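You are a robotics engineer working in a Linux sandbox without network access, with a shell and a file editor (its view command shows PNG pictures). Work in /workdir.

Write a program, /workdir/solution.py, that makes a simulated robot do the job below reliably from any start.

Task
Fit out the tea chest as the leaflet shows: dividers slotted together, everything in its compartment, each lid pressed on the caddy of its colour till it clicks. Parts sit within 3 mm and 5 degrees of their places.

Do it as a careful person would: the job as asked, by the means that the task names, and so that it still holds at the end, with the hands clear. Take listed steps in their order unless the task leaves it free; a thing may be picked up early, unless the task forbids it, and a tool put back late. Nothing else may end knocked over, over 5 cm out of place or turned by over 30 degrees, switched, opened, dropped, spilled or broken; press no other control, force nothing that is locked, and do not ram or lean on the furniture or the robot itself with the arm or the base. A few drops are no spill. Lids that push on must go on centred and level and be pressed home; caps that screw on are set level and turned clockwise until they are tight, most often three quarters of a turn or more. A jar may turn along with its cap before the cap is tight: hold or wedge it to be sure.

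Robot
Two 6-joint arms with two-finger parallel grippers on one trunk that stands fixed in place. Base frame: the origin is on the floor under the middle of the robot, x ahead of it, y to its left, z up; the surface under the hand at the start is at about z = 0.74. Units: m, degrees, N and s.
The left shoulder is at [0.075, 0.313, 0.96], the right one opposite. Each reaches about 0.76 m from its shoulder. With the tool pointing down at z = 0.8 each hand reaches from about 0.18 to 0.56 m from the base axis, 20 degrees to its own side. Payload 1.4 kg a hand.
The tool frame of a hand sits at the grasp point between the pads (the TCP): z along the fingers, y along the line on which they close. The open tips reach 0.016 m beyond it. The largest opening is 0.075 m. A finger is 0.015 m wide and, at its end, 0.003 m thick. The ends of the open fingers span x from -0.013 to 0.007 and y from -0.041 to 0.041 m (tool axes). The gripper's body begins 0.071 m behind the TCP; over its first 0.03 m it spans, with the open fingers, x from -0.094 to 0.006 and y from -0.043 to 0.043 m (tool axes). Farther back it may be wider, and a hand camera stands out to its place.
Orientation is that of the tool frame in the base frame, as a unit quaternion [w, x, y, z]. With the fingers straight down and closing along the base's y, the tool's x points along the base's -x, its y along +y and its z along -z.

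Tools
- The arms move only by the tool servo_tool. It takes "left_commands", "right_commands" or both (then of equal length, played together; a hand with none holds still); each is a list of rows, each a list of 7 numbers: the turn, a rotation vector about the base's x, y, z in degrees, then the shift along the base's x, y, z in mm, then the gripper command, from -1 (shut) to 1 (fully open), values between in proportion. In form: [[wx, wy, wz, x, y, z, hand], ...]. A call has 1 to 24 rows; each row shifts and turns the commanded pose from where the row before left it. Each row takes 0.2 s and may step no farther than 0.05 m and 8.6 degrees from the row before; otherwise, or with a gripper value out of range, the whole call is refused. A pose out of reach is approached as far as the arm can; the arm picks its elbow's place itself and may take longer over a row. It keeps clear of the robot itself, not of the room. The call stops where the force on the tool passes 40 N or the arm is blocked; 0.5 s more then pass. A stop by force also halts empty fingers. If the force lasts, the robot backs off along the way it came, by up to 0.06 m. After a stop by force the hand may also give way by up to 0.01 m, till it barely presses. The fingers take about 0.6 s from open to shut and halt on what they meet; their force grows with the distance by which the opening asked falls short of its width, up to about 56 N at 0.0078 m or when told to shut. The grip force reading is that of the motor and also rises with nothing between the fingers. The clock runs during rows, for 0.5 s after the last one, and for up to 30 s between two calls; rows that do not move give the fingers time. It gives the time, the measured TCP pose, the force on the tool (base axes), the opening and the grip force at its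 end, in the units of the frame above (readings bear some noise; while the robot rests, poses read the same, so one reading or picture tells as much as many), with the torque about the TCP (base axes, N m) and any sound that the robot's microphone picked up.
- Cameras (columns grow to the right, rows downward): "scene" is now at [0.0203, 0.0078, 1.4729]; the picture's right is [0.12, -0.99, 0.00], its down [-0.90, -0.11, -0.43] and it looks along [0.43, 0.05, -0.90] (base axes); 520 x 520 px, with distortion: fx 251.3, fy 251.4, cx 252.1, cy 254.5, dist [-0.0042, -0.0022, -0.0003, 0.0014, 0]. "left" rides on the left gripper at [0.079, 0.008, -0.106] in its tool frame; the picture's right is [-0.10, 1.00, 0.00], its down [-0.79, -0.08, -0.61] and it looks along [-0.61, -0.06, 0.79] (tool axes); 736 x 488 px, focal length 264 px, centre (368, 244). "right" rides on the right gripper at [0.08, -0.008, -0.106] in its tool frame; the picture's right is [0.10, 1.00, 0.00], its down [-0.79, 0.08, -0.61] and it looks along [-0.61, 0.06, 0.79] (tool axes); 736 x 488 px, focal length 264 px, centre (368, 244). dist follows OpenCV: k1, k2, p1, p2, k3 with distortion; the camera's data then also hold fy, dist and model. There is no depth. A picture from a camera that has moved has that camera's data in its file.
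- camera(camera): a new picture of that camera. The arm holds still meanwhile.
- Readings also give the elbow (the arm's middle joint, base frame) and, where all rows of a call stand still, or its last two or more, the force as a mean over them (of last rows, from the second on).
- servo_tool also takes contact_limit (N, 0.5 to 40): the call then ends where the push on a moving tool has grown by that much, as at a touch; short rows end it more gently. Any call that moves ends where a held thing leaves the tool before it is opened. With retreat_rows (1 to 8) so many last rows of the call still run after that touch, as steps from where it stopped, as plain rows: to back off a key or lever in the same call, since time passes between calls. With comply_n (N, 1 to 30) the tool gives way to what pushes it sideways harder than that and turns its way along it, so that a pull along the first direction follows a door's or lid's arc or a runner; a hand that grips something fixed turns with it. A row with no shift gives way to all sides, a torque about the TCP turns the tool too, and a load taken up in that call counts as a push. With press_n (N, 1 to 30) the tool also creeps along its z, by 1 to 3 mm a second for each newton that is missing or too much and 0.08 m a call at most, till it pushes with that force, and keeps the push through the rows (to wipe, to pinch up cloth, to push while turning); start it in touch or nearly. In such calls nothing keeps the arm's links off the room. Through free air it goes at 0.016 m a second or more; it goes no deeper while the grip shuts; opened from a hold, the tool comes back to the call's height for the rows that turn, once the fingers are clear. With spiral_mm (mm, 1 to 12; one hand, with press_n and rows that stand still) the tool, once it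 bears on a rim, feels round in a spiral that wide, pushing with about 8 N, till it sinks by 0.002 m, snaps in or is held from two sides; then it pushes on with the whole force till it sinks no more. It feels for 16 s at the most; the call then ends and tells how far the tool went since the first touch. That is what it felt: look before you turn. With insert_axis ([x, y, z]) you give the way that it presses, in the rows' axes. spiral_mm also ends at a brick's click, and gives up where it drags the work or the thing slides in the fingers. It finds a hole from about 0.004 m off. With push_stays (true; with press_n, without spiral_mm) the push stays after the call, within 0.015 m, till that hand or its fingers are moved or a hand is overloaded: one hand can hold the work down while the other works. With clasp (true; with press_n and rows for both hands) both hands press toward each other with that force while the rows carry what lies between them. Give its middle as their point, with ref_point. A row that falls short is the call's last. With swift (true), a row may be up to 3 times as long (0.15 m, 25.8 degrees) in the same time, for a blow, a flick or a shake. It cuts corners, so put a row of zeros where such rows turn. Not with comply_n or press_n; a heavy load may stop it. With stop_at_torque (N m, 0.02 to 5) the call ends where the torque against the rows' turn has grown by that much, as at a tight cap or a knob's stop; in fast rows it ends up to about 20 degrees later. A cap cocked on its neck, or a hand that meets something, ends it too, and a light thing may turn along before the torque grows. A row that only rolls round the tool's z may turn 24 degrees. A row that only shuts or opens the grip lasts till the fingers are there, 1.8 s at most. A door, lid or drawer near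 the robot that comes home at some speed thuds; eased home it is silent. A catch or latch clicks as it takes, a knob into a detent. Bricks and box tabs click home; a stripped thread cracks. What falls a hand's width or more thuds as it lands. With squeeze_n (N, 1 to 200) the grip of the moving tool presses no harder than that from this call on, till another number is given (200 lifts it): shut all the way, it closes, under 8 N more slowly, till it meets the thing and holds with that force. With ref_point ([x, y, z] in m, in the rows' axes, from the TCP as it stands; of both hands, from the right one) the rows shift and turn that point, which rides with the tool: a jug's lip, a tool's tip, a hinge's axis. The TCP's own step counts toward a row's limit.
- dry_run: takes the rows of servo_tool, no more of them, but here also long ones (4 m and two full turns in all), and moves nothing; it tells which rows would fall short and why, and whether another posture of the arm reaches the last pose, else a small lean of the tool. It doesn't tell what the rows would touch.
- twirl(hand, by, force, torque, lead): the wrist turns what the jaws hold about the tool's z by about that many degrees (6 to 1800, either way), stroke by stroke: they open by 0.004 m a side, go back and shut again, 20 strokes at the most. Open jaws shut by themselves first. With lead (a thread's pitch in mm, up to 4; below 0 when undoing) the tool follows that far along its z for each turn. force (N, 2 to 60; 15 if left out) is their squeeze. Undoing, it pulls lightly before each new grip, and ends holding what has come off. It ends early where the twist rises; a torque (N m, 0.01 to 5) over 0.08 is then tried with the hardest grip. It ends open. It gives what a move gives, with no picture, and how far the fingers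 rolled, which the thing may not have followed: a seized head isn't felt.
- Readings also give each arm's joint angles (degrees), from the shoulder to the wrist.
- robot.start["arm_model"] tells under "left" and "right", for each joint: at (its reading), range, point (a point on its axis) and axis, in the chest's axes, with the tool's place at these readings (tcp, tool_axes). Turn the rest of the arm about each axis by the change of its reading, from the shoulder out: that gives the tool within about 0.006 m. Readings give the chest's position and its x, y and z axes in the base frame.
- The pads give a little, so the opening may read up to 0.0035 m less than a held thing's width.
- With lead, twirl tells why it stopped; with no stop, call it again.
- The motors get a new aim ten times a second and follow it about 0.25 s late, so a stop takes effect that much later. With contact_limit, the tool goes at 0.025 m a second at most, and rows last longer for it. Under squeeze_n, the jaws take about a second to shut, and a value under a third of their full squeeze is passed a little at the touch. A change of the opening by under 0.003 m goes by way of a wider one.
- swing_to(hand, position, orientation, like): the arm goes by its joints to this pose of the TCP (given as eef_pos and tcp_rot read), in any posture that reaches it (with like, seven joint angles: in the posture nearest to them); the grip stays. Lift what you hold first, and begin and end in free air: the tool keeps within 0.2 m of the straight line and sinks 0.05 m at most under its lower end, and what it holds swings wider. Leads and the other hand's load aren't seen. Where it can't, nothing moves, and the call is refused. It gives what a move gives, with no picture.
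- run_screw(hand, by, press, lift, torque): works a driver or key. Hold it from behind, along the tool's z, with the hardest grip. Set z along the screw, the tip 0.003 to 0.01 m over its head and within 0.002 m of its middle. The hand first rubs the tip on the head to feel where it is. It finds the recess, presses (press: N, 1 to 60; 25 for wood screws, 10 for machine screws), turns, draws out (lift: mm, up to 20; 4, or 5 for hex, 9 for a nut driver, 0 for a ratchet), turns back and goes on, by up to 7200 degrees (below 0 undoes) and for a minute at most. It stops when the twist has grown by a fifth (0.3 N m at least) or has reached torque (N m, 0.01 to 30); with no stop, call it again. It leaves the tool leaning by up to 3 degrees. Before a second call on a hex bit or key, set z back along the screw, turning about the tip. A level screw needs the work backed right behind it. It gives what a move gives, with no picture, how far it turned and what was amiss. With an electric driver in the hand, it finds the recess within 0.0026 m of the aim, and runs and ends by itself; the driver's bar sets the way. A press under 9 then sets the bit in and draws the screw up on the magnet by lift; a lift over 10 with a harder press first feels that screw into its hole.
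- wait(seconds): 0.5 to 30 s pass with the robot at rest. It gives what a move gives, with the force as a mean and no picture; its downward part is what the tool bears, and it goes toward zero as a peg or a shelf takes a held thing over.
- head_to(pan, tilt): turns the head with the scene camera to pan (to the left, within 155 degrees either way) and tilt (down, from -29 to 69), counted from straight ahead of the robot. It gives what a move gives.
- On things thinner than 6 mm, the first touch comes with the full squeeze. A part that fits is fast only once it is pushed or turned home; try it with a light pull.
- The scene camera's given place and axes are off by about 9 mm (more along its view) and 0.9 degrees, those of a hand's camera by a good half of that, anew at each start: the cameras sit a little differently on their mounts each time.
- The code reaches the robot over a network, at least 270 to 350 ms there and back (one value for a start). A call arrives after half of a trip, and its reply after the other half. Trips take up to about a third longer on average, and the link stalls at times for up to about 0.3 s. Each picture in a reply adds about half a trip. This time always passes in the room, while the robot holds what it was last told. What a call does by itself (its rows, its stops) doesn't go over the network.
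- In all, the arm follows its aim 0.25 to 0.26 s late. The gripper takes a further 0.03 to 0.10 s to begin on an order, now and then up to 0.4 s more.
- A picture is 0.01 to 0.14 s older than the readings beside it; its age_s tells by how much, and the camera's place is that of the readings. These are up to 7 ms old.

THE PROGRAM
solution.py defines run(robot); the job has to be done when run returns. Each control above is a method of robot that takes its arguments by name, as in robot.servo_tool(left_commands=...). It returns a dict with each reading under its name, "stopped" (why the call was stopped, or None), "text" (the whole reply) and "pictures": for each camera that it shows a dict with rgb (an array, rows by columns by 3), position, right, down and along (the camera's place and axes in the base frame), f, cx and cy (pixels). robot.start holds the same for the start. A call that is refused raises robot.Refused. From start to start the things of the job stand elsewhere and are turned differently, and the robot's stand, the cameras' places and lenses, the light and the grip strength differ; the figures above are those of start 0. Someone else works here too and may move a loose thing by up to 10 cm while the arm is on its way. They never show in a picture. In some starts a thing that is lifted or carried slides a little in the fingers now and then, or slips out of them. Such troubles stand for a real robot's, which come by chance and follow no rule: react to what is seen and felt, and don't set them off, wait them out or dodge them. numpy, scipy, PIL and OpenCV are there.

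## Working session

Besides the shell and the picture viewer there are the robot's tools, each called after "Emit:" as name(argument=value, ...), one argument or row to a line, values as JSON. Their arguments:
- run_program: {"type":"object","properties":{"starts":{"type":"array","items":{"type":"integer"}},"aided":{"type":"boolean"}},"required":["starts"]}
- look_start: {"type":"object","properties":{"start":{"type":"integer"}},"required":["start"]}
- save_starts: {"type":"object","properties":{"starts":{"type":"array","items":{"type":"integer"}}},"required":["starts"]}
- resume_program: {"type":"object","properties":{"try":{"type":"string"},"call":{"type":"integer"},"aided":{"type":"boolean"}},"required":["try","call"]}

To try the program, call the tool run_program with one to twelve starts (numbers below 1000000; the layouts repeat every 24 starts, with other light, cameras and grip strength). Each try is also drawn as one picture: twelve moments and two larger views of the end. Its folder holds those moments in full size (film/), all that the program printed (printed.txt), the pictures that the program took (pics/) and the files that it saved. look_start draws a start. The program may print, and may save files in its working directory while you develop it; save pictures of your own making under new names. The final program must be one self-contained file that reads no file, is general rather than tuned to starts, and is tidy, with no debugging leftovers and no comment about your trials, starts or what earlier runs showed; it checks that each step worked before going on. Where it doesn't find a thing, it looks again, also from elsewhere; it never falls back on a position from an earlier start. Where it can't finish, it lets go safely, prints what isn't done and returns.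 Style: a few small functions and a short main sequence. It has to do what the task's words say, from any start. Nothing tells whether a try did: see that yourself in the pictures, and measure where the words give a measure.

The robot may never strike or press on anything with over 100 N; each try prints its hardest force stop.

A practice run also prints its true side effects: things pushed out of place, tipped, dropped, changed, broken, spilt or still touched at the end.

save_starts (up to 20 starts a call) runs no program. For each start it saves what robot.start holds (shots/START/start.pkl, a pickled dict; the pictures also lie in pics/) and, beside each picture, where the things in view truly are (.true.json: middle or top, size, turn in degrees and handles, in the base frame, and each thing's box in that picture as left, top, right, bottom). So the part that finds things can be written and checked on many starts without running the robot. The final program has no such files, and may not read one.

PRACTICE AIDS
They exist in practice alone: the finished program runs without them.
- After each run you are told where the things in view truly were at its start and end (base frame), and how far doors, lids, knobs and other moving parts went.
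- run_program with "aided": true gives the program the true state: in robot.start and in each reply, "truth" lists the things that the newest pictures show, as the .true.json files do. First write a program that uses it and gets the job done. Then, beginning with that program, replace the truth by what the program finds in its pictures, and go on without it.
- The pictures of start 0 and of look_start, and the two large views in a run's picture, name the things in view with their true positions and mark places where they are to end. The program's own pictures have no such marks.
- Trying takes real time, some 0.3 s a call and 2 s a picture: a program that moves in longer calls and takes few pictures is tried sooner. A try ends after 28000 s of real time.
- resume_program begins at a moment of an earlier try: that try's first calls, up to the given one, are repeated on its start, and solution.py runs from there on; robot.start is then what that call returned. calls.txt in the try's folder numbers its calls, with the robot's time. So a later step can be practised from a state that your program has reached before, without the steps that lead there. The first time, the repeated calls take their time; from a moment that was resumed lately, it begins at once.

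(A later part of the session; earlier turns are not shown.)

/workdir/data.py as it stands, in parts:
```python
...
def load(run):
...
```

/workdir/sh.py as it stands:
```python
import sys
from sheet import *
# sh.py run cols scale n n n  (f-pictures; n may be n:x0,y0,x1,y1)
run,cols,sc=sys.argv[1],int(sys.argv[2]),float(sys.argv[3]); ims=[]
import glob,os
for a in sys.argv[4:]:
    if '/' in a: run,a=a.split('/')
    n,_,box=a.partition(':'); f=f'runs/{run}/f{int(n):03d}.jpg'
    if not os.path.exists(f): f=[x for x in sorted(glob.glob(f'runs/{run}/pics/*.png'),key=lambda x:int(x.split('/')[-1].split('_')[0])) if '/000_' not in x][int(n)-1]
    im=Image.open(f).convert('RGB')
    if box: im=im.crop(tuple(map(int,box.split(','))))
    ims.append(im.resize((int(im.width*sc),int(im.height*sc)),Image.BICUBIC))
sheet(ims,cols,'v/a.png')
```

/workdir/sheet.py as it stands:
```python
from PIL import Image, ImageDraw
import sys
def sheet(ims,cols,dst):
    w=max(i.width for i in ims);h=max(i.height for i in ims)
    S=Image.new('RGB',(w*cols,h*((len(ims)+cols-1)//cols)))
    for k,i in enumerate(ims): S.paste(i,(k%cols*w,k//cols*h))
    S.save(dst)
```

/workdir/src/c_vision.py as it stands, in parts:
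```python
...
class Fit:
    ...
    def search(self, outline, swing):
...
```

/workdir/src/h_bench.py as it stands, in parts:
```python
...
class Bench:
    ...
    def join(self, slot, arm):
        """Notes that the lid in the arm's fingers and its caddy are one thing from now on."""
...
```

```bash
cd /workdir && cat > q.py <<'E'
import glob,re,pickle,numpy as np,os
np.set_printoptions(precision=1,suppress=True,linewidth=170)
for d in sorted(glob.glob('runs/0[12]*_start*')):
    if int(d[5:8])<12 or not os.path.exists(d+'/log.pkl'): continue
    f=open(d+'/log.pkl','rb'); k=-1; best=None
    while True:
        try: n,kw,r=pickle.load(f); k+=1
        except Exception: break
        for h in('left','right'):
            if h+'_commands' in kw and r[h+'_joint angles'][3]>150:
                if best is None or r[h+'_joint angles'][3]>best[2][3]: best=(k,h,r[h+'_joint angles'],r[h+'_force'],r['stopped'] and r['stopped'][:60])
            if h+'_commands' in kw and r['stopped'] and 'left the tool' not in r['stopped'] and int(d[5:8])<25: print('   STOP',d[5:],k,h,r[h+'_joint angles'],np.array(r[h+'_eef_pos'])*1000,r['stopped'][:70])
    if best: print(d[5:],*best)
E
timeout 280 python3 q.py; python3 sh.py 024_start127 2 .8 118 119 120 121
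```

```text
   STOP 012_start0 108 right [39.7, 72.2, 0.0, 26.3, 50.4, 88.8, -1.8] [527.   90.7 835.1] stopped in row 1 (right hand): the force on the tool passed its limit 
   STOP 012_start0 232 left [17.3, 58.1, 0.0, 55.0, 54.8, 83.3, -21.8] [539.7 147.1 814.4] stopped in row 8 (left hand): the arm was blocked; the commanded pose 
   STOP 012_start1 229 right [35.0, 62.4, 0.0, 49.6, 34.9, 84.4, -3.2] [541.5  53.7 821.1] stopped in row 8 (right hand): the arm was blocked; the commanded pose
   STOP 012_start13 180 right [33.8, 64.2, 0.0, 46.1, 39.8, 80.6, -9.6] [539.3  44.7 817.5] stopped in row 5 (right hand): the arm was blocked; the commanded pose
   STOP 012_start2 63 right [50.5, 66.8, 0.0, 45.5, 60.6, 96.9, 47.7] [376.5 103.7 781.9] stopped in row 1 (right hand): the force on the tool passed its limit 
   STOP 012_start6 852 right [29.1, 65.8, 0.0, 43.0, 40.0, 85.7, -12.1] [582.6  -5.1 818.4] stopped in row 4 (right hand): the arm was blocked; the commanded pose
   STOP 012_start8 211 right [25.9, 58.7, 0.0, 57.6, 37.9, 58.3, -46.4] [542.1   1.1 819.5] stopped in row 5 (right hand): the arm was blocked; the commanded pose
   STOP 012_start8 222 right [29.6, 61.8, 0.0, 49.3, 44.2, 74.8, -25.8] [540.4   1.8 818.2] stopped in row 5 (right hand): the arm was blocked; the commanded pose
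   STOP 012_start8 248 right [31.3, 58.9, 0.0, 54.9, 39.7, 83.8, -11.7] [536.2   0.2 817.7] stopped in row 6 (right hand): the arm was blocked; the commanded pose
   STOP 012_start8 265 right [32.4, 57.9, 0.0, 56.9, 38.6, 91.5, 4.5] [533.1  -1.1 817.4] stopped in row 6 (right hand): the arm was blocked; the commanded pose
   STOP 012_start8 280 right [30.7, 58.8, 0.0, 55.0, 41.5, 79.5, -21.2] [532.1  -3.  817.6] stopped in row 7 (right hand): the arm was blocked; the commanded pose
   STOP 012_start8 285 right [37.0, 27.1, 0.0, 111.3, 21.7, 88.7, -2.3] [368.9 -64.6 810.7] stopped in row 12 (right hand): the force on the tool passed its limit
   STOP 013_start0 106 right [39.5, 72.7, 0.0, 28.1, 49.9, 85.4, -7.8] [520.8  89.9 820.7] stopped in row 1 (right hand): the force on the tool passed its limit 
   STOP 013_start0 320 right [40.5, 17.7, 0.0, 143.3, 13.6, 127.1, 102.3] [ 307.  -176.1  768.9] stopped in row 1 (right hand): the force on the tool passed its limit 
   STOP 013_start0 713 right [28.8, 62.8, 0.0, 45.3, 52.0, 67.1, -59.8] [543.3  -0.2 826.5] stopped in row 8 (right hand): the arm was blocked; the commanded pose
   STOP 013_start0 726 right [24.1, 56.0, 0.0, 61.2, 38.4, 48.6, -64.5] [537.7   2.  836.4] stopped in row 7 (right hand): the arm was blocked; the commanded pose
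   STOP 013_start1 223 right [33.0, 59.4, 0.0, 56.3, 30.4, 73.3, -24.4] [541.8  48.5 821.9] stopped in row 8 (right hand): the arm was blocked; the commanded pose
   STOP 013_start1 237 right [32.9, 59.1, 0.0, 57.1, 29.9, 73.9, -24.7] [542.1  46.4 820.4] stopped in row 8 (right hand): the arm was blocked; the commanded pose
   STOP 013_start1 383 right [29.0, 60.4, 0.0, 51.0, 44.2, 73.8, -28.5] [539.7  -3.9 823.1] stopped in row 7 (right hand): the arm was blocked; the commanded pose
013_start1 1165 left [4.8, -0.8, 0.0, 152.0, 7.6, 66.5, -50.7] [0.5, 0.0, 0.6] None
013_start28 397 right [-2.8, -0.5, 0.0, 151.1, 17.1, 68.5, -95.2] [1.2, 0.2, 1.1] None
   STOP 013_start30 635 right [12.0, 60.9, 0.0, 50.7, 48.2, 74.5, -38.2] [ 595.8 -167.5  815.1] stopped in row 3 (right hand): the force on the tool passed its limit 
   STOP 013_start30 689 right [7.2, 61.7, 0.0, 48.0, 54.4, 75.9, -48.8] [ 596.8 -223.8  817.4] stopped in row 8 (right hand): the arm was blocked; the commanded pose
013_start31 493 right [-2.0, 9.9, 0.0, 153.7, -7.2, 102.8, 40.7] [-1.4, -0.6, 0.0] None
   STOP 013_start33 1188 right [26.9, 44.8, 0.0, 67.9, 54.7, 94.0, 40.0] [476.3 -70.  864.3] stopped in row 6 (right hand): the arm was blocked; the commanded pose
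014_start30 477 right [-2.7, 16.4, 0.0, 150.5, -16.6, 93.8, 0.2] [0.3, -1.4, 1.1] None
014_start50 587 right [-13.5, 9.2, 0.0, 161.7, -23.0, 100.8, 27.9] [-3.6, 2.1, 7.6] None
014_start52 377 right [-3.3, -1.1, 0.0, 151.7, 15.8, 68.3, -91.7] [0.0, -1.2, 3.9] None
014_start56 22 right [33.8, -15.8, 0.0, 150.5, 4.6, 122.0, 25.7] [2.7, 0.8, -0.6] None
014_start57 64 right [40.6, -18.1, 0.0, 150.7, -1.6, 93.5, -1.6] [0.4, -2.5, 4.2] None
   STOP 014_start67 315 right [28.1, 69.3, 0.0, 28.0, 49.9, 80.1, -17.8] [592.8   1.9 856.7] stopped in row 1 (right hand): the force on the tool passed its limit 
   STOP 014_start67 697 right [24.3, 70.5, 0.0, 28.0, 68.1, 117.0, 64.2] [ 584.  -107.5  832.6] stopped in row 1 (right hand): the force on the tool passed its limit 
   STOP 014_start67 724 right [11.6, 70.7, 0.0, 28.0, 70.1, 78.7, 104.3] [ 608.6 -111.4  846.8] stopped in row 1 (right hand): the force on the tool passed its limit 
019_start48 592 right [0.2, 9.1, 0.0, 150.4, 6.1, 74.0, -61.0] [-6.7, -0.6, 16.6] None
   STOP 019_start51 480 right [32.6, 61.0, 0.0, 53.1, 34.0, 80.3, -14.1] [546.9  32.3 817.1] stopped in row 6 (right hand): the arm was blocked; the commanded pose
019_start74 391 right [-12.8, 8.8, 0.0, 161.5, -22.4, 101.9, 31.0] [-2.2, 0.0, 4.3] None
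019_start76 315 right [-3.6, -0.5, 0.0, 151.1, 16.7, 68.1, -93.5] [-0.3, -0.4, 1.7] None
021_start100 343 right [-3.1, -1.3, 0.0, 152.5, 13.8, 68.9, -87.6] [0.9, 0.4, 1.9] None
   STOP 021_start70 1015 left [16.8, 36.5, 0.0, 97.4, 32.8, 75.9, -28.8] [449.9 161.6 803. ] stopped in row 9 (left hand): the force on the tool passed its limit a
   STOP 021_start73 457 right [35.2, 60.2, 0.0, 53.9, 33.1, 85.4, -6.8] [538.   47.2 820.5] stopped in row 8 (right hand): the arm was blocked; the commanded pose
021_start73 691 left [-25.6, 15.3, 0.0, 154.4, -43.4, 94.6, 3.9] [-0.7, -0.6, 1.7] None
   STOP 021_start87 1115 right [31.6, 57.5, 0.0, 56.9, 36.4, 84.9, -10.7] [541.6   4.6 824.6] stopped in row 8 (right hand): the arm was blocked; the commanded pose
021_start87 1642 left [6.5, -4.5, 0.0, 154.2, 10.6, 89.3, -63.7] [1.4, -0.2, 2.2] None
   STOP 021_start91 429 right [22.8, 56.1, 0.0, 60.7, 27.1, 76.5, -17.9] [595.7 -46.9 832.8] stopped in row 6 (right hand): the arm was blocked; the commanded pose
   STOP 021_start91 445 right [17.2, 45.7, 0.0, 95.0, -18.5, 54.2, -27.2] [586.7 -52.4 842.4] stopped in row 8 (right hand): the arm was blocked; the commanded pose
021_start91 450 right [15.7, 27.1, 0.0, 161.8, -72.7, 85.7, -4.9] [-0.8, -0.4, 1.2] None
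023_start110 518 right [15.9, 9.8, 0.0, 163.5, -26.3, 114.1, 47.1] [0.6, 0.7, -0.6] None
023_start111 623 left [-7.6, -8.0, 0.0, 158.7, 3.7, 95.1, 57.8] [-1.4, 0.4, 1.6] None
023_start124 301 right [6.1, -1.1, 0.0, 152.0, 14.8, 109.3, 89.6] [-0.3, -0.4, 2.2] None
023_start98 327 right [-13.1, 8.9, 0.0, 161.3, -22.0, 101.7, 29.7] [1.2, 0.0, 3.0] None
024_start120 549 right [0.1, 9.2, 0.0, 151.2, 2.3, 75.6, -55.3] [-7.4, -0.8, 22.3] None
   STOP 024_start127 375 right [-4.1, 7.5, 0.0, 156.4, -9.3, 77.4, -57.8] [ 323.  -318.8  772.3] stopped in row 5 (right hand): the force on the tool passed its limit 
024_start127 384 right [-0.8, 8.5, 0.0, 157.3, -13.7, 103.9, 35.7] [0.4, -0.4, 0.5] None
024_start136 65 right [43.1, -19.1, 0.0, 150.3, -2.0, 98.3, -8.0] [0.4, 0.5, 1.0] None
024_start137 398 right [-20.8, 11.9, 0.0, 152.1, -1.2, 68.9, -60.8] [-0.6, -0.3, 1.5] None
024_start148 315 right [-3.2, -1.9, 0.0, 152.5, 15.1, 68.4, -89.3] [0.2, -0.2, 0.6] None
```

View /workdir/v/a.png

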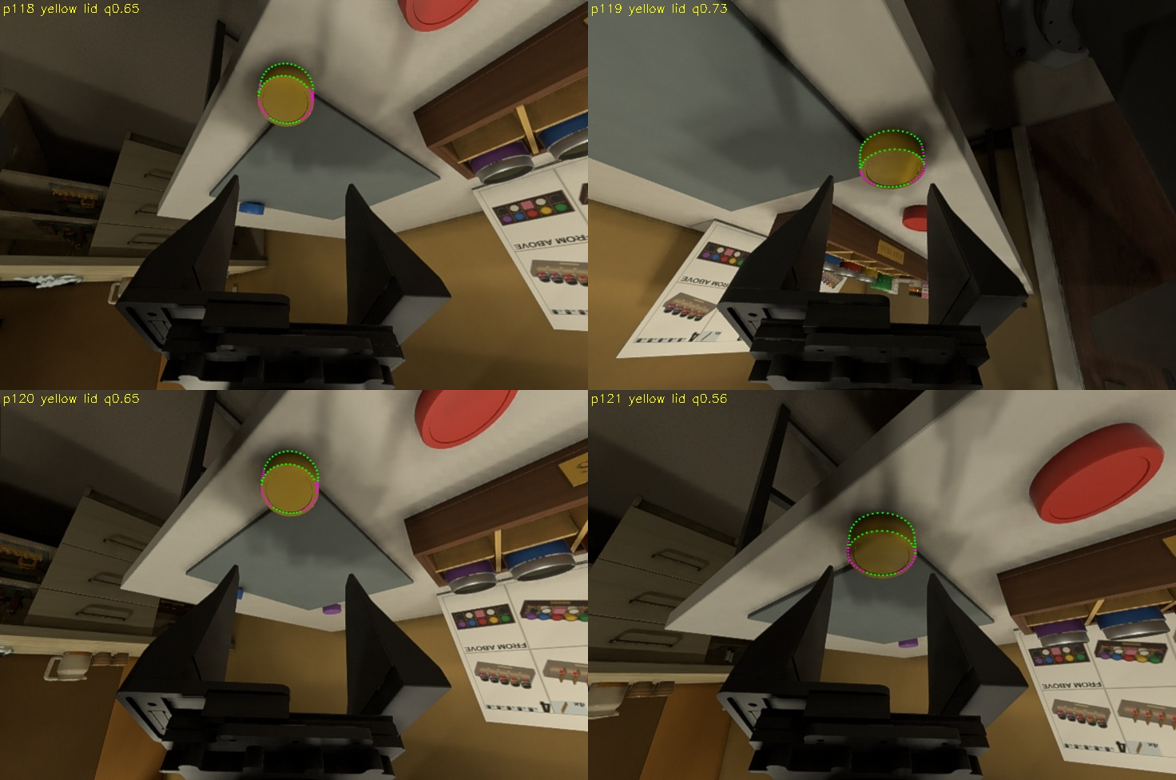

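```bash
cd /workdir && cat src/c_vision.py | sed -n 1,330p
```

```text
# ---------------------------------------------------------------- vision

class Thing:
    def __init__(self, kind, colour, pose=None):
        self.kind, self.colour, self.pose = kind, colour, pose
        self.stowed, self.last_seen, self.searches, self.taken_at = False, None, 0, None
        self.size, self.round = np.array(KINDS[kind][1], float), KINDS[kind][2]
        self.tall = self.size[Z] > 50

    def __str__(self):
        return f"{self.colour} {self.kind}"

    def lose(self, reason):
        """Notes that the thing has to be looked for. Returns the setback that this is."""
        if self.pose is not None:
            self.last_seen, self.searches = place_of(self.middle()), 0
        self.pose, self.stowed = None, False
        return Setback(f"the {self} {reason}")

    @property
    def toppled(self):
        return lean_of(self.pose) > 45

    def edges(self, eye):
        return KINDS[self.kind][0](eye, self.colour)

    def middle(self, pose=None):
        return (self.pose if pose is None else pose) @ shift(z=self.size[Z] / 2)

    def corners(self, pose=None):
        """The corners of the box around it, and the middles of the box's long edges."""
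        return apply(self.pose if pose is None else pose, np.transpose(grid((-.5, 0, .5), (-.5, .5), (0, 1))) * self.size)

    def bottom(self, pose):
        """The height of its lowest point."""
        half, up = self.size / 2, abs(pose[Z, :3])
        depth = half[Z] * up[Z] + half[X] * norm(up[:2]) if self.round else half @ up
        return self.middle(pose)[Z, 3] - depth

    def solids(self, pose=None):
        """The boxes or cylinders it is made of: middle pose, half size, whether round."""
        middle = self.middle(pose)
        if self.kind != "chest":
            return [(middle, self.size / 2, self.round)]
        walls = [((x, 0, 0), (5.5, 149, 22.5)) for x in (-59.5, 59.5)]
        walls += [((0, y, 0), (65, 5.5, 22.5)) for y in (-143.5, 143.5)]
        return [(middle @ shift(*at), np.array(half), False) for at, half in walls]


def hidden(eye, points, solids):
    """Which points one of the solids hides from the eye; one that holds the eye does not."""
    if not solids:
        return np.zeros(len(points), bool)
    middles, halves, is_round = map(np.array, zip(*solids))
    local = apply(inv(middles), eye[None])[:, 0]
    inward = inv(middles @ turn(Z, is_round * np.degrees(np.arctan2(local[:, Y], local[:, X]))))
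    origin = np.moveaxis(apply(inward, points), -1, 0)
    ray = np.moveaxis(apply(inward, eye[None]), -1, 0) - origin + 1e-6
    centre, half = -origin / ray, halves.T[..., None] / abs(ray)
    first, last = (centre - half).max(0), (centre + half).min(0)
    return ((np.maximum(first, 1.5 / norm(points - eye)) < last) & (last < 1)).any(0)


def ramp(values, low, high):
    return np.clip((values - low) / (high - low), 0, 1)


def alignment(edges, normals):
    """How well samples of an edge map run across the normals, from -1 to 1."""
    x, y = np.moveaxis(normals, -1, 0)
    return (edges[..., 0] * (x * x - y * y) + edges[..., 1] * 2 * x * y) / (x * x + y * y + 1e-6)


class View:
    """A picture with its camera's pose; colours are counted relative to the table's white."""

    def __init__(self, picture, pose, white):
        self.pose, self.focal = pose, picture["f"]
        self.centre = np.array([picture["cx"], picture["cy"]]) - .5
        self.rgb, self.white = picture["rgb"], white
        self.covered = np.zeros(self.rgb.shape[:2], np.uint8)
        self.maps, self.sketches = None, {}

    def patch(self, pixels=((0, 0), (9999, 9999)), margin=0):
        """The part of the picture around the pixels. Only a patch keeps maps, which are large."""
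        if self.maps is not None:
            return self
        size = np.array(self.covered.shape[::-1])
        left, top = corner = np.clip(np.min(pixels, 0) - margin, 0, size - 8).astype(int)
        right, bottom = np.clip(np.max(pixels, 0) + margin, corner + 8, size).astype(int)
        patch = copy.copy(self)
        patch.rgb, patch.covered = self.rgb[top:bottom, left:right], self.covered[top:bottom, left:right]
        patch.centre, patch.maps = self.centre - corner, {}
        return patch

    def sketch(self, name):
        """A small blurred copy of the named map."""
        if not self.sketches:
            patch = self.patch()
            self.sketches = {key: patch.map(key, 3)[::4, ::4].copy() for key in (*COLOURS, "edges", "curls", "blank")}
        return self.sketches[name]

    def glimpse(self, name, points):
        return self.sample(self.sketch(name), self.project(points) / 4)

    def white_discs(self, middles, radius):
        """How much each of the points looks like the middle of a level white disc."""
        rims = self.project(CIRCLE[::5] * radius, shift(*middles.T))
        normals = (np.roll(rims, 1, 1) - np.roll(rims, -1, 1))[..., ::-1] * np.float32([1, -1])
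        return alignment(self.sample(self.sketch("edges"), rims / 4), normals).mean(1) * self.glimpse("blank", middles)

    def project(self, points, poses=np.eye(4)):
        """The pixels of the points, which are given in the frame of a pose or of each of many."""
        seen = (inv(self.pose) @ poses).astype(np.float32)
        x, y, z = np.moveaxis(seen[..., :3, :3] @ np.float32(points).T + seen[..., :3, 3:], -2, 0)
        scale = self.focal / np.maximum(z, 1)
        return np.stack([np.clip(along * scale + np.float32(centre), -2000, 3000)
                         for along, centre in zip((x, y), self.centre)], -1)

    @staticmethod
    def sample(image, pixels, outside=0.):
        where = pixels.reshape(-1, pixels.shape[-2], 2).astype(np.float32)
        values = cv2.remap(image, where, None, cv2.INTER_LINEAR, borderValue=(outside,) * 4)
        return values.reshape(pixels.shape[:-1] + image.shape[2:])

    def shows(self, pixels):
        return self.sample(self.covered, pixels, 255) == 0

    def cover(self, tool, opening, margin=5):
        """Marks the pixels that the camera's own hand takes up."""
        sections = finger_sections(opening)
        parts = [finger[k:k + 2].reshape(-1, 3) for finger in sections for k in range(len(FINGER) - 1)]
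        parts.append(np.transpose(grid((-94, 6), (-44, 44), (-63, -125))))
        mask = np.zeros(self.covered.shape, np.uint8)
        for corners in parts:
            pixels = np.round(self.project(corners, tool)).astype(np.int32)
            cv2.fillConvexPoly(mask, cv2.convexHull(pixels), 255)
        self.covered = cv2.dilate(mask, np.ones((margin, margin), np.uint8))

    def uncovered(self):
        view = copy.copy(self)
        view.covered = np.zeros_like(self.covered)
        return view

    def map(self, name, blur=0):
        """How much each pixel has the named colour, or else the picture's edges, curls or blanks."""
        if (name, blur) not in self.maps:
            if blur:
                result = cv2.GaussianBlur(self.map(name), (0, 0), blur)
            else:
                result = self.colour_map(*COLOURS[name]) if name in COLOURS else getattr(self, name)()
                result[self.covered > 0] *= name == "smooth"
            self.maps[name, blur] = result
        return self.maps[name, blur]

    def smooth(self):
        return cv2.GaussianBlur(self.rgb / np.float32(self.white), (0, 0), .7)

    def edges(self):
        """The direction of each pixel's edge, as the cosine and sine of twice its angle."""
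        smooth = np.log(cv2.GaussianBlur(self.map("smooth"), (0, 0), .6) + .06)
        gx, gy = (cv2.Sobel(smooth, -1, *order, scale=1 / 8) for order in ((1, 0), (0, 1)))
        xx, yy, xy = (cv2.transform(a * b, np.ones((1, 3))) for a, b in ((gx, gx), (gy, gy), (gx, gy)))
        return np.dstack([xx - yy, 2 * xy]) / (xx + yy + 6e-4)[..., None]

    def curls(self):
        """Where white things have edges that run in many directions."""
        busy = cv2.GaussianBlur(norm(self.map("edges")), (0, 0), 6) - norm(self.map("edges", 6))
        return 3 * busy * self.map("white", 6) ** 2

    def blank(self):
        """Where white things have no edges."""
        return self.map("white") * (1 - norm(self.map("edges")))

    def colour_map(self, hue, spread, saturation, brightness):
        if "hue" not in self.maps:
            red, green, blue = cv2.split(np.log(self.map("smooth") + .04))
            strength, angle = cv2.cartToPolar(red - (green + blue) / 2, (green - blue) * .866)
            self.maps["hue"] = np.degrees(angle), strength, np.exp(cv2.max(red, cv2.max(green, blue))) - .04
        angle, strength, value = self.maps["hue"]
        off = np.abs(angle - hue % 360)
        result = ramp(np.minimum(off, 360 - off), 2 * spread, spread)
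        for measure, (low, high) in ((strength, saturation), (value, brightness)):
            result *= ramp(measure, low - .2 * abs(low), low + .2 * abs(low)) * ramp(measure, 1.2 * high, .8 * high)
        return result


class Outline:
    """The edge samples of a shape at a pose, without those that solids hide from the camera."""

    def __init__(self, view, edges_of, pose, solids=()):
        eye = apply(inv(pose), place_of(view.pose))
        points, along, outward, colours = np.split(np.vstack([np.empty((0, 10)), *edges_of(eye)]), [3, 6, 9], 1)
        across = unit(np.cross(along, points - eye))
        across *= np.where(np.sum(across * outward, 1) < 0, -1, 1)[:, None]
        keep = ~hidden(place_of(view.pose), apply(pose, points), solids)
        keep &= norm(np.cross(along, unit(points - eye))) > .25
        self.total, self.points, self.colours = len(points), points[keep], colours[keep, 0]
        self.across = (across * norm(points - eye)[:, None] / view.focal)[keep]

    def thin(self, count):
        step = len(self.points) // count + 1
        self.points, self.colours, self.across = self.points[::step], self.colours[::step], self.across[::step]
        self.total /= step

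    def groups(self):
        return [(name, self.colours == k) for k, name in enumerate(COLOURS) if k in self.colours]

    def rough_score(self, view, poses, blur):
        """How well the blurred picture bears out each of many poses."""
        inner, outer = (view.project(self.points + side * blur * self.across, poses)
                        for side in (-1, 1))
        score = alignment(view.sample(view.map("edges", blur * .6), (inner + outer) / 2), outer - inner).sum(-1)
        for colour, group in self.groups():
            image = view.map(colour, blur * .6)
            contrast = view.sample(image, inner[:, group]) - view.sample(image, outer[:, group])
            score += contrast.sum(-1) * (.3 if colour in ("white", "grey", "dark") else 1.5)
        return score / self.total

    def match(self, view, pose, reach):
        """Looks across each sample for an edge. Gives its normal, offset, weight and colour."""
        pixels = view.project(self.points, pose)
        normals = unit(view.project(self.points + self.across, pose) - pixels)
        offsets = np.arange(-reach - 1, reach + 1.1, .5)
        track = pixels[:, None] + normals[:, None] * offsets[:, None]
        aside = normals[:, None, ::-1] * [-1.2, 1.2]
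        strips = np.array([view.sample(view.map("smooth"), track + k * aside) for k in (-1, 0, 1)])
        profile = strips.mean(0)
        slope = norm(profile[:, 2:] - profile[:, :-2])
        slant = norm(strips[2] - strips[0])[:, 2:-2] / 2.4
        left, here, right = slope[:, :-2], slope[:, 1:-1], slope[:, 2:]
        strength = here / (profile[:, 2:-2].mean(-1) + .15)
        merit = (here >= left) * (here > right) * (here > 2 * slant) * ramp(strength, .012, .03)
        merit *= strength / (strength + .1) * np.exp(-.5 * (offsets[2:-2] / reach) ** 2)
        tint = np.full(len(pixels), np.nan)
        for colour, group in self.groups():
            inner, outer = (view.sample(view.map(colour), track[group, 2:-2] + k * normals[group, None])
                            for k in (-2, 2))
            merit[group] *= .6 / reach + np.clip(inner - outer, 0, 1)
            tint[group] = inner[:, inner.shape[1] // 2]
        at = np.arange(len(pixels)), merit.argmax(1)
        bulge = np.maximum(2 * here[at] - left[at] - right[at], 1e-6)
        offset = offsets[2:-2][at[1]] + .25 * (right[at] - left[at]) / bulge
        clear = view.shows(track)
        middle = len(offsets) // 2
        shown = clear[:, middle - 4:middle + 5].all(1)
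        weight = shown * clear[at[0], at[1] + 2] * (merit[at] > 0) * np.maximum(ramp(strength[at], 0, .08), .3)
        if reach > 4:
            weight *= np.where(np.isnan(tint), .1, ramp(merit[at], 0, .3))
        return pixels, normals, np.where(weight > 0, offset, 0), weight, shown, tint


class Fit:
    """Fits a shape's edges to a picture.

    The shape may shift and turn about the pivot by about the given spread: six numbers, or
    the spread that an earlier fit has left.
    The result has the pose, the share of the samples that show, the share of these that
    lie on an edge (support) and have their colour (tint), and the remaining spread.
    """

    def __init__(self, view, edges_of, start, pivot, spread, solids=()):
        self.edges_of, self.solids = edges_of, solids
        self.pivot, self.lever = pivot, inv(pivot) @ start
        self.prior = np.diag(spread) if np.ndim(spread) == 1 else spread
        self.pose, self.offset, self.spread = start, np.zeros(6), self.prior
        self.shown = self.support = self.tint = self.quality = 0.
        outline = Outline(view, edges_of, start, solids)
        if len(outline.points) < 8:
            return
        pixels = view.project(outline.points, start)
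        swing = view.project(outline.points, self.pose_at(self.prior)) - pixels
        swing = np.median(norm(swing), 1).max()
        self.view = view.patch(pixels, 25 + 2.5 * swing)
        self.search(outline, swing)
        for reach in (20, 14, 8, 4, 3, 2, 2):
            if reach <= max(4, min(1.5 * swing, np.linalg.eigvalsh(np.cov(pixels.T))[0] ** .5 / 2)):
                self.refine(reach)

    def pose_at(self, offsets):
        return self.pivot @ twist(offsets) @ self.lever

    def found(self):
        """Whether the shape shows where it was expected to be."""
        return self.shown > .1 and self.support > np.interp(self.tint, (.05, .2, .6), (.7, .48, .4))

    def search(self, outline, swing):
        outline.thin(70)
        random, best = np.random.default_rng(0), np.zeros((1, 6))
        for count, width in ((800, 1.2), (350, .3), (200, .12)):
            offsets = best[np.arange(count) % len(best)] + random.normal(size=(count, 6)) @ self.prior * width
            offsets = np.vstack([best, offsets])
            blur = 6 if swing * width > 18 else 3 if swing * width > 5 else 1.5
            score = outline.rough_score(self.view, self.pose_at(offsets), blur)
            best = offsets[np.argsort(.004 * norm(offsets @ inv(self.prior)) ** 2 - score)[:10]]
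        self.offset, self.pose = best[0], self.pose_at(best[0])

    def refine(self, reach):
        outline = Outline(self.view, self.edges_of, self.pose, self.solids)
        if len(outline.points) < 8:
            return
        pixels, normals, found, weight, shown, tint = outline.match(self.view, self.pose, reach)
        stiffness = inv(self.prior.T @ self.prior)
        for _ in range(4):
            poses = self.pose_at(self.offset + .1 * np.eye(7, 6))
            moved = np.sum((self.view.project(outline.points, poses) - pixels) * normals, -1)
            miss, slopes = found - moved[6], (moved[:6] - moved[6]) / .1
            trust = weight / (1 + (miss / (reach * .2)) ** 2) / (reach * .3) ** 2
            information = (slopes * trust) @ slopes.T + stiffness
            pull = slopes @ (trust * miss) - stiffness @ self.offset
            self.offset = self.offset + np.linalg.solve(information, pull)
        self.pose = self.pose_at(self.offset)
        self.spread = np.linalg.cholesky(inv(information) + np.diag([.1] * 3 + [.01] * 3)).T
        self.shown = shown.sum() / outline.total
        self.support = np.sum((weight > 0) & (abs(miss) < .8)) / max(shown.sum(), 12)
        tint = tint[shown & ~np.isnan(tint)]
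        self.tint = tint.sum() / max(len(tint), 4)
        self.quality = self.support * (.3 + .7 * ramp(self.tint, .1, .6))
        self.debug = (pixels - self.view.centre, normals, found, weight, shown, miss)
```

```bash
cd /workdir && cat src/f_detect.py; ls *.py | tr '\n' ' '
```

```text
# ---------------------------------------------------------------- finding things

SURE = .66


def solids_of(things, but=()):
    return [solid for thing in things if thing.pose is not None and thing not in but
            for solid in thing.solids()]


def distances(points, solids):
    """About how far each point is from the nearest of the solids; below zero inside."""
    columns = np.ascontiguousarray(points.reshape(-1, 3).T)
    nearest = np.full(columns.shape[1], 1e3)
    for middle, half, is_round in solids:
        x, y, z = abs(middle[:3, :3].T @ (columns - middle[:3, 3:]))
        aside = np.sqrt(x * x + y * y) - half[X] if is_round else np.maximum(x - half[X], y - half[Y])
        nearest = np.minimum(nearest, np.maximum(aside, z - half[Z]))
    return nearest.reshape(points.shape[:-1])


def clearness(view, points):
    """How good a look the view has at each point."""
    rays = place_of(view.pose) - points
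    return (view.shows(view.project(points)) * ramp(norm(rays), 750, 200) ** 2
            * ramp(unit(rays)[..., Z], .2, .6))


def likeness(view, thing, spots):
    """How much the view looks as if the thing stood round each of the spots."""
    top = spots + [0, 0, thing.size[Z] * .36]
    if thing.kind == "caddy":
        wall = spots + unit((place_of(view.pose) - spots) * [1, 1, 0]) * thing.size[X] / 2
        return view.glimpse(thing.colour, wall) * (.4 + 2 * view.glimpse("dark", top))
    if thing.colour == "white":
        return view.glimpse("curls", spots) + 6.5 * view.white_discs(top, thing.size[X] / 2 - 1)
    return view.glimpse(thing.colour, spots)


def likely_spots(views, thing, floors):
    """The spots over the floors where the views agree best on the thing's looks."""
    spots = floors + [0, 0, thing.size[Z] * .6]
    votes, weights = 0, .15
    for view in views:
        weight = clearness(view, spots)
        votes, weights = votes + weight * likeness(view, thing, spots), weights + weight
    votes, best = votes / weights, []
    while votes.max() > .04 and len(best) < 60:
        best.append(spots[np.argmax(votes)])
        votes[norm((spots - best[-1]) * [1, 1, 2]) < 30] = 0
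    return best


def rests(thing, toppled):
    """The attitudes in which a thing may rest, each with the height of its middle."""
    width, depth, height = thing.size
    if not toppled:
        headings = [0] if thing.round else np.arange(0, 90 if width == depth else 180, 30)
        return [(turn(Z, heading), height / 2) for heading in headings]
    lying = [(turn(Z, heading) @ turn(X, 90), depth / 2) for heading in np.arange(0, 360, 30)]
    return lying + [(turn(X, 180), height / 2)] * (thing.kind == "lid")


def in_rack(thing, pose):
    """An upright divider stands in a rack on a mat; pictures tell little of its height."""
    return "divider" in thing.kind and lean_of(pose) < 10


def fit_thing(view, thing, pose, slack, lean, solids, heading=None, height=4):
    """Fits a thing that may have shifted by the slack and leant by the angle from the pose."""
    heading = heading or lean
    if in_rack(thing, pose):
        pose, lean, height = shift(*pose[:2, 3], TABLE + MAT) @ turn(Z, heading_of(pose)), .2, .5
    pivot = shift(*place_of(thing.middle(pose))) @ turn(Z, heading_of(pose))
    return Fit(view, thing.edges, pose, pivot, (*np.broadcast_to(slack, 2), height, lean, lean, heading), solids)


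def refit(view, thing, pose, slack, solids, height=4):
    """Fits a thing anew. It counts as upright unless a lean fits clearly better."""
    leaning = fit_thing(view, thing, pose, slack, 1.5 if "divider" in thing.kind else 4, solids, height=height)
    if lean_of(pose) > 45 or "divider" in thing.kind:
        return leaning
    top = place_of(pose @ shift(z=thing.size[Z] * .75))
    level = shift(*top) @ turn(Z, heading_of(pose)) @ shift(z=-thing.size[Z] * .75)
    upright = fit_thing(view, thing, level, slack, .4, solids, 4, height)
    return max(upright, leaning, key=lambda fit: fit.quality + .06 * (fit is upright))


def best_views(views, points, solids, count=3):
    merits = [np.mean(clearness(view, points) * ~hidden(place_of(view.pose), points, solids)) for view in views]
    return [views[k] for k in np.argsort(merits)[::-1][:count] if merits[k] > .04]


def overlaps(thing, pose, solids):
    return distances(place_of(thing.middle(pose)), solids) < min(thing.size) / 2 * (thing.kind != "lid")


def examine(views, thing, spot, toppled, solids):
    """The pose near a spot that fits the thing best, and how well the clearest views agree."""
    slack = (14 + max(thing.size[X] - 50, 0) / 3, 14)
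    starts = [shift(*spot) @ shift(z=height - thing.size[Z] * .6) @ attitude @ shift(z=-thing.size[Z] / 2)
              for attitude, height in rests(thing, toppled)]
    best = None, 0
    for view in best_views(views, spot + CIRCLE[::5] * max(thing.size) * .6, solids, 2):
        patch = view.patch(view.project(spot + CIRCLE * (max(thing.size) + 25)), 30)
        fits = [fit_thing(patch, thing, start, slack, 6, solids, 12) for start in starts]
        fits = [fit for fit in fits if not overlaps(thing, fit.pose, solids)]
        for fit in sorted(fits, key=lambda fit: -fit.quality * fit.shown ** .3)[:2]:
            if fit.quality < .3:
                continue
            checks = [refit(other, thing, fit.pose, (slack[X] - 11, 3), solids, 3)
                      for other in best_views(views, thing.corners(fit.pose), solids)]
            quality = np.average([check.quality for check in checks] + [0],
                                 weights=[check.shown for check in checks] + [.15])
            if quality > best[1]:
                best = max(checks, key=lambda check: check.quality * check.shown).pose, quality
        if best[1] > SURE:
            break
    return best


def detect(views, things, wanted, floors):
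    """Looks in the views for the wanted things, large and sure ones first, and sets their poses."""
    spots, results = {}, {}

    def best_find(thing, least, toppled):
        solids = solids_of(things)
        if str(thing) not in spots:
            spots[str(thing)] = likely_spots(views, thing, floors)
        free = [spot for spot in spots[str(thing)] if distances(spot, solids) > thing.size[Z] / 5]
        best = None, least - .15 * (thing.kind == "long divider")
        for spot in free[:2 if least == SURE and toppled else 7]:
            key = str(thing), toppled, *spot
            if key not in results or results[key][1] and overlaps(thing, results[key][0], solids):
                results[key] = examine(views, thing, spot, toppled, solids)
                LOG('examine', thing, toppled, spot, results[key][1], '' if results[key][0] is None else untwist(thing.middle(results[key][0])))
            if results[key][1] > best[1] and not overlaps(thing, results[key][0], solids):
                best = results[key]
            if best[1] > SURE:
                break
        return best

    groups = [list(group) for _, group in itertools.groupby(wanted, lambda thing: max(thing.size[X], 50))]
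    for least, toppled, group in itertools.product((SURE, .54, .42), (False, True), groups):
        for _ in group:
            finds = [(thing, *best_find(thing, least, toppled)) for thing in group if thing.pose is None
                     and (not toppled or thing.tall or thing.last_seen is not None)]
            finds = [find for find in finds if find[1] is not None]
            if finds:
                thing, thing.pose, _ = max(finds, key=lambda find: find[2] - .1 * (find[0].colour == "white"))


def table_floor(bounds):
    """Points on the table where a thing may lie, on a mat or not."""
    low, high = np.minimum(bounds[:, :2] + [[15, 35], [-35, -35]], 860)
    return np.transpose(grid(np.linspace(low[X], high[X], 115), np.linspace(low[Y], high[Y], 210), [TABLE + MAT / 2]))


def chest_floors(chest):
    """Points on the chest and on the parts in it, where a dropped thing may come to lie."""
    return apply(chest.pose, np.transpose(grid(np.arange(-60, 61, 5), np.arange(-145, 146, 5), (46, 65))))


def table_bounds(views, chest):
    """The lowest and the highest corner of the room over the table, found by its pale top."""
    bounds = np.array([place_of(chest.pose)] * 2) + [[0, 0, 0], [0, 0, 1000]]
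    for end, axis in itertools.product((0, 1), (X, Y)):
        out, aside = grid(np.arange(170, 800, 4), np.arange(-150, 151, 50) * (3 - 2 * axis))
        points = place_of(chest.pose) + np.outer(out * (2 * end - 1), np.eye(3)[axis]) + np.outer(aside, np.eye(3)[1 - axis])
        weights = np.array([clearness(view, points) for view in views])
        pale = np.sum(weights * [view.glimpse("white", points) for view in views], 0)
        excess = (2 * pale - weights.sum(0) - .01) / (weights.sum(0) + .01)
        bounds[end, axis] += (2 * end - 1) * (170 + 4 * np.argmax(np.cumsum(excess.reshape(-1, 7).sum(1))))
    return bounds
cal.py cal2.py cal3.py cal4.py cal5.py crop.py data.py dev.py dy.py e1.py e2.py e3.py e4.py ed.py ev.py fit0.py fr.py fr2.py kin.py lagdata.py lib0.py m1.py m2.py m3.py m_drag.py m_end.py m_end_tail.py m_osc.py m_rake.py mk3.py mksv.py mock.py mock2.py osc2.py path.py prof.py q.py rel.py rel2.py rl.py rp.py rq.py sh.py sheet.py sl2.py slips.py solution.py t1.py t2.py t3.py t4.py t5.py t6.py t7.py t8.py t9.py ta.py tb.py tc.py td.py te.py tf.py tg.py th.py ti.py tilt.py tj.py tk.py tl.py tl2.py tm.py tm2.py tn.py tn2.py to.py to2.py to3.py tp.py tq.py tr.py ts.py ts2.py ts3.py ts4.py tt.py tu.py tv.py tv2.py tw.py tx.py ty.py tz.py ua.py ub.py zdev.py 
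```

```bash
cd /workdir && cat > q.py <<'E'
import glob,re,pickle,numpy as np,os
for d in sorted(glob.glob('runs/02[34]_start*')):
    log=[]
    f=open(d+'/log.pkl','rb')
    while True:
        try: log.append(pickle.load(f))
        except Exception: break
    L=[(int(l[1:].split()[0]),l) for l in open(d+'/out.txt') if re.search(r'\] (PLAN|destination|take) ',l)]
    out=[]
    for i,(k,l) in enumerate(L[:-1]):
        if 'PLAN' in l: continue
        e=[r[h+'_joint angles'][3] for n,kw,r in log[k+1:L[i+1][0]+1] for h in ('left','right') if h+'_commands' in kw]
        if e and min(e)<33:
            m=re.search(r'take (.*?) (left|right) ([\d.]+) tilt (\d+)',l)
            if m: out.append('take %s c%s t%s e%d'%(m[1],m[3][:-3],m[4],min(e)))
            else:
                m=re.search(r'destination (\w+).* tilt (\d+).*margin (\d+)',l); out.append('put %s t%s m%s e%d'%(m[1][0],m[2],m[3],min(e)))
    print(d[5:],'L%d'%(int(d.split('start')[1])%24),'; '.join(out))
E
timeout 280 python3 q.py
```

```text
023_start104 L8 put T t29 m22 e31
023_start105 L9 
023_start110 L14 put T t34 m21 e32
023_start111 L15 put T t35 m18 e31
023_start115 L19 put T t5 m14 e26
023_start119 L23 take green lid c50 t54 e24; put F t54 m0 e22
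023_start124 L4 put T t29 m15 e31
023_start78 L6 take wood short divider c24 t45 e22; put T t30 m19 e31
023_start94 L22 put T t25 m24 e32
023_start98 L2 
024_start120 L0 
024_start127 L7 put T t35 m17 e30
024_start133 L13 
024_start136 L16 
024_start137 L17 put T t19 m27 e21
024_start138 L18 
024_start140 L20 put T t29 m20 e31; put T t35 m18 e22; put T t35 m15 e32
024_start141 L21 
024_start143 L23 put T t69 m1 e26
024_start148 L4 put T t69 m1 e26
```

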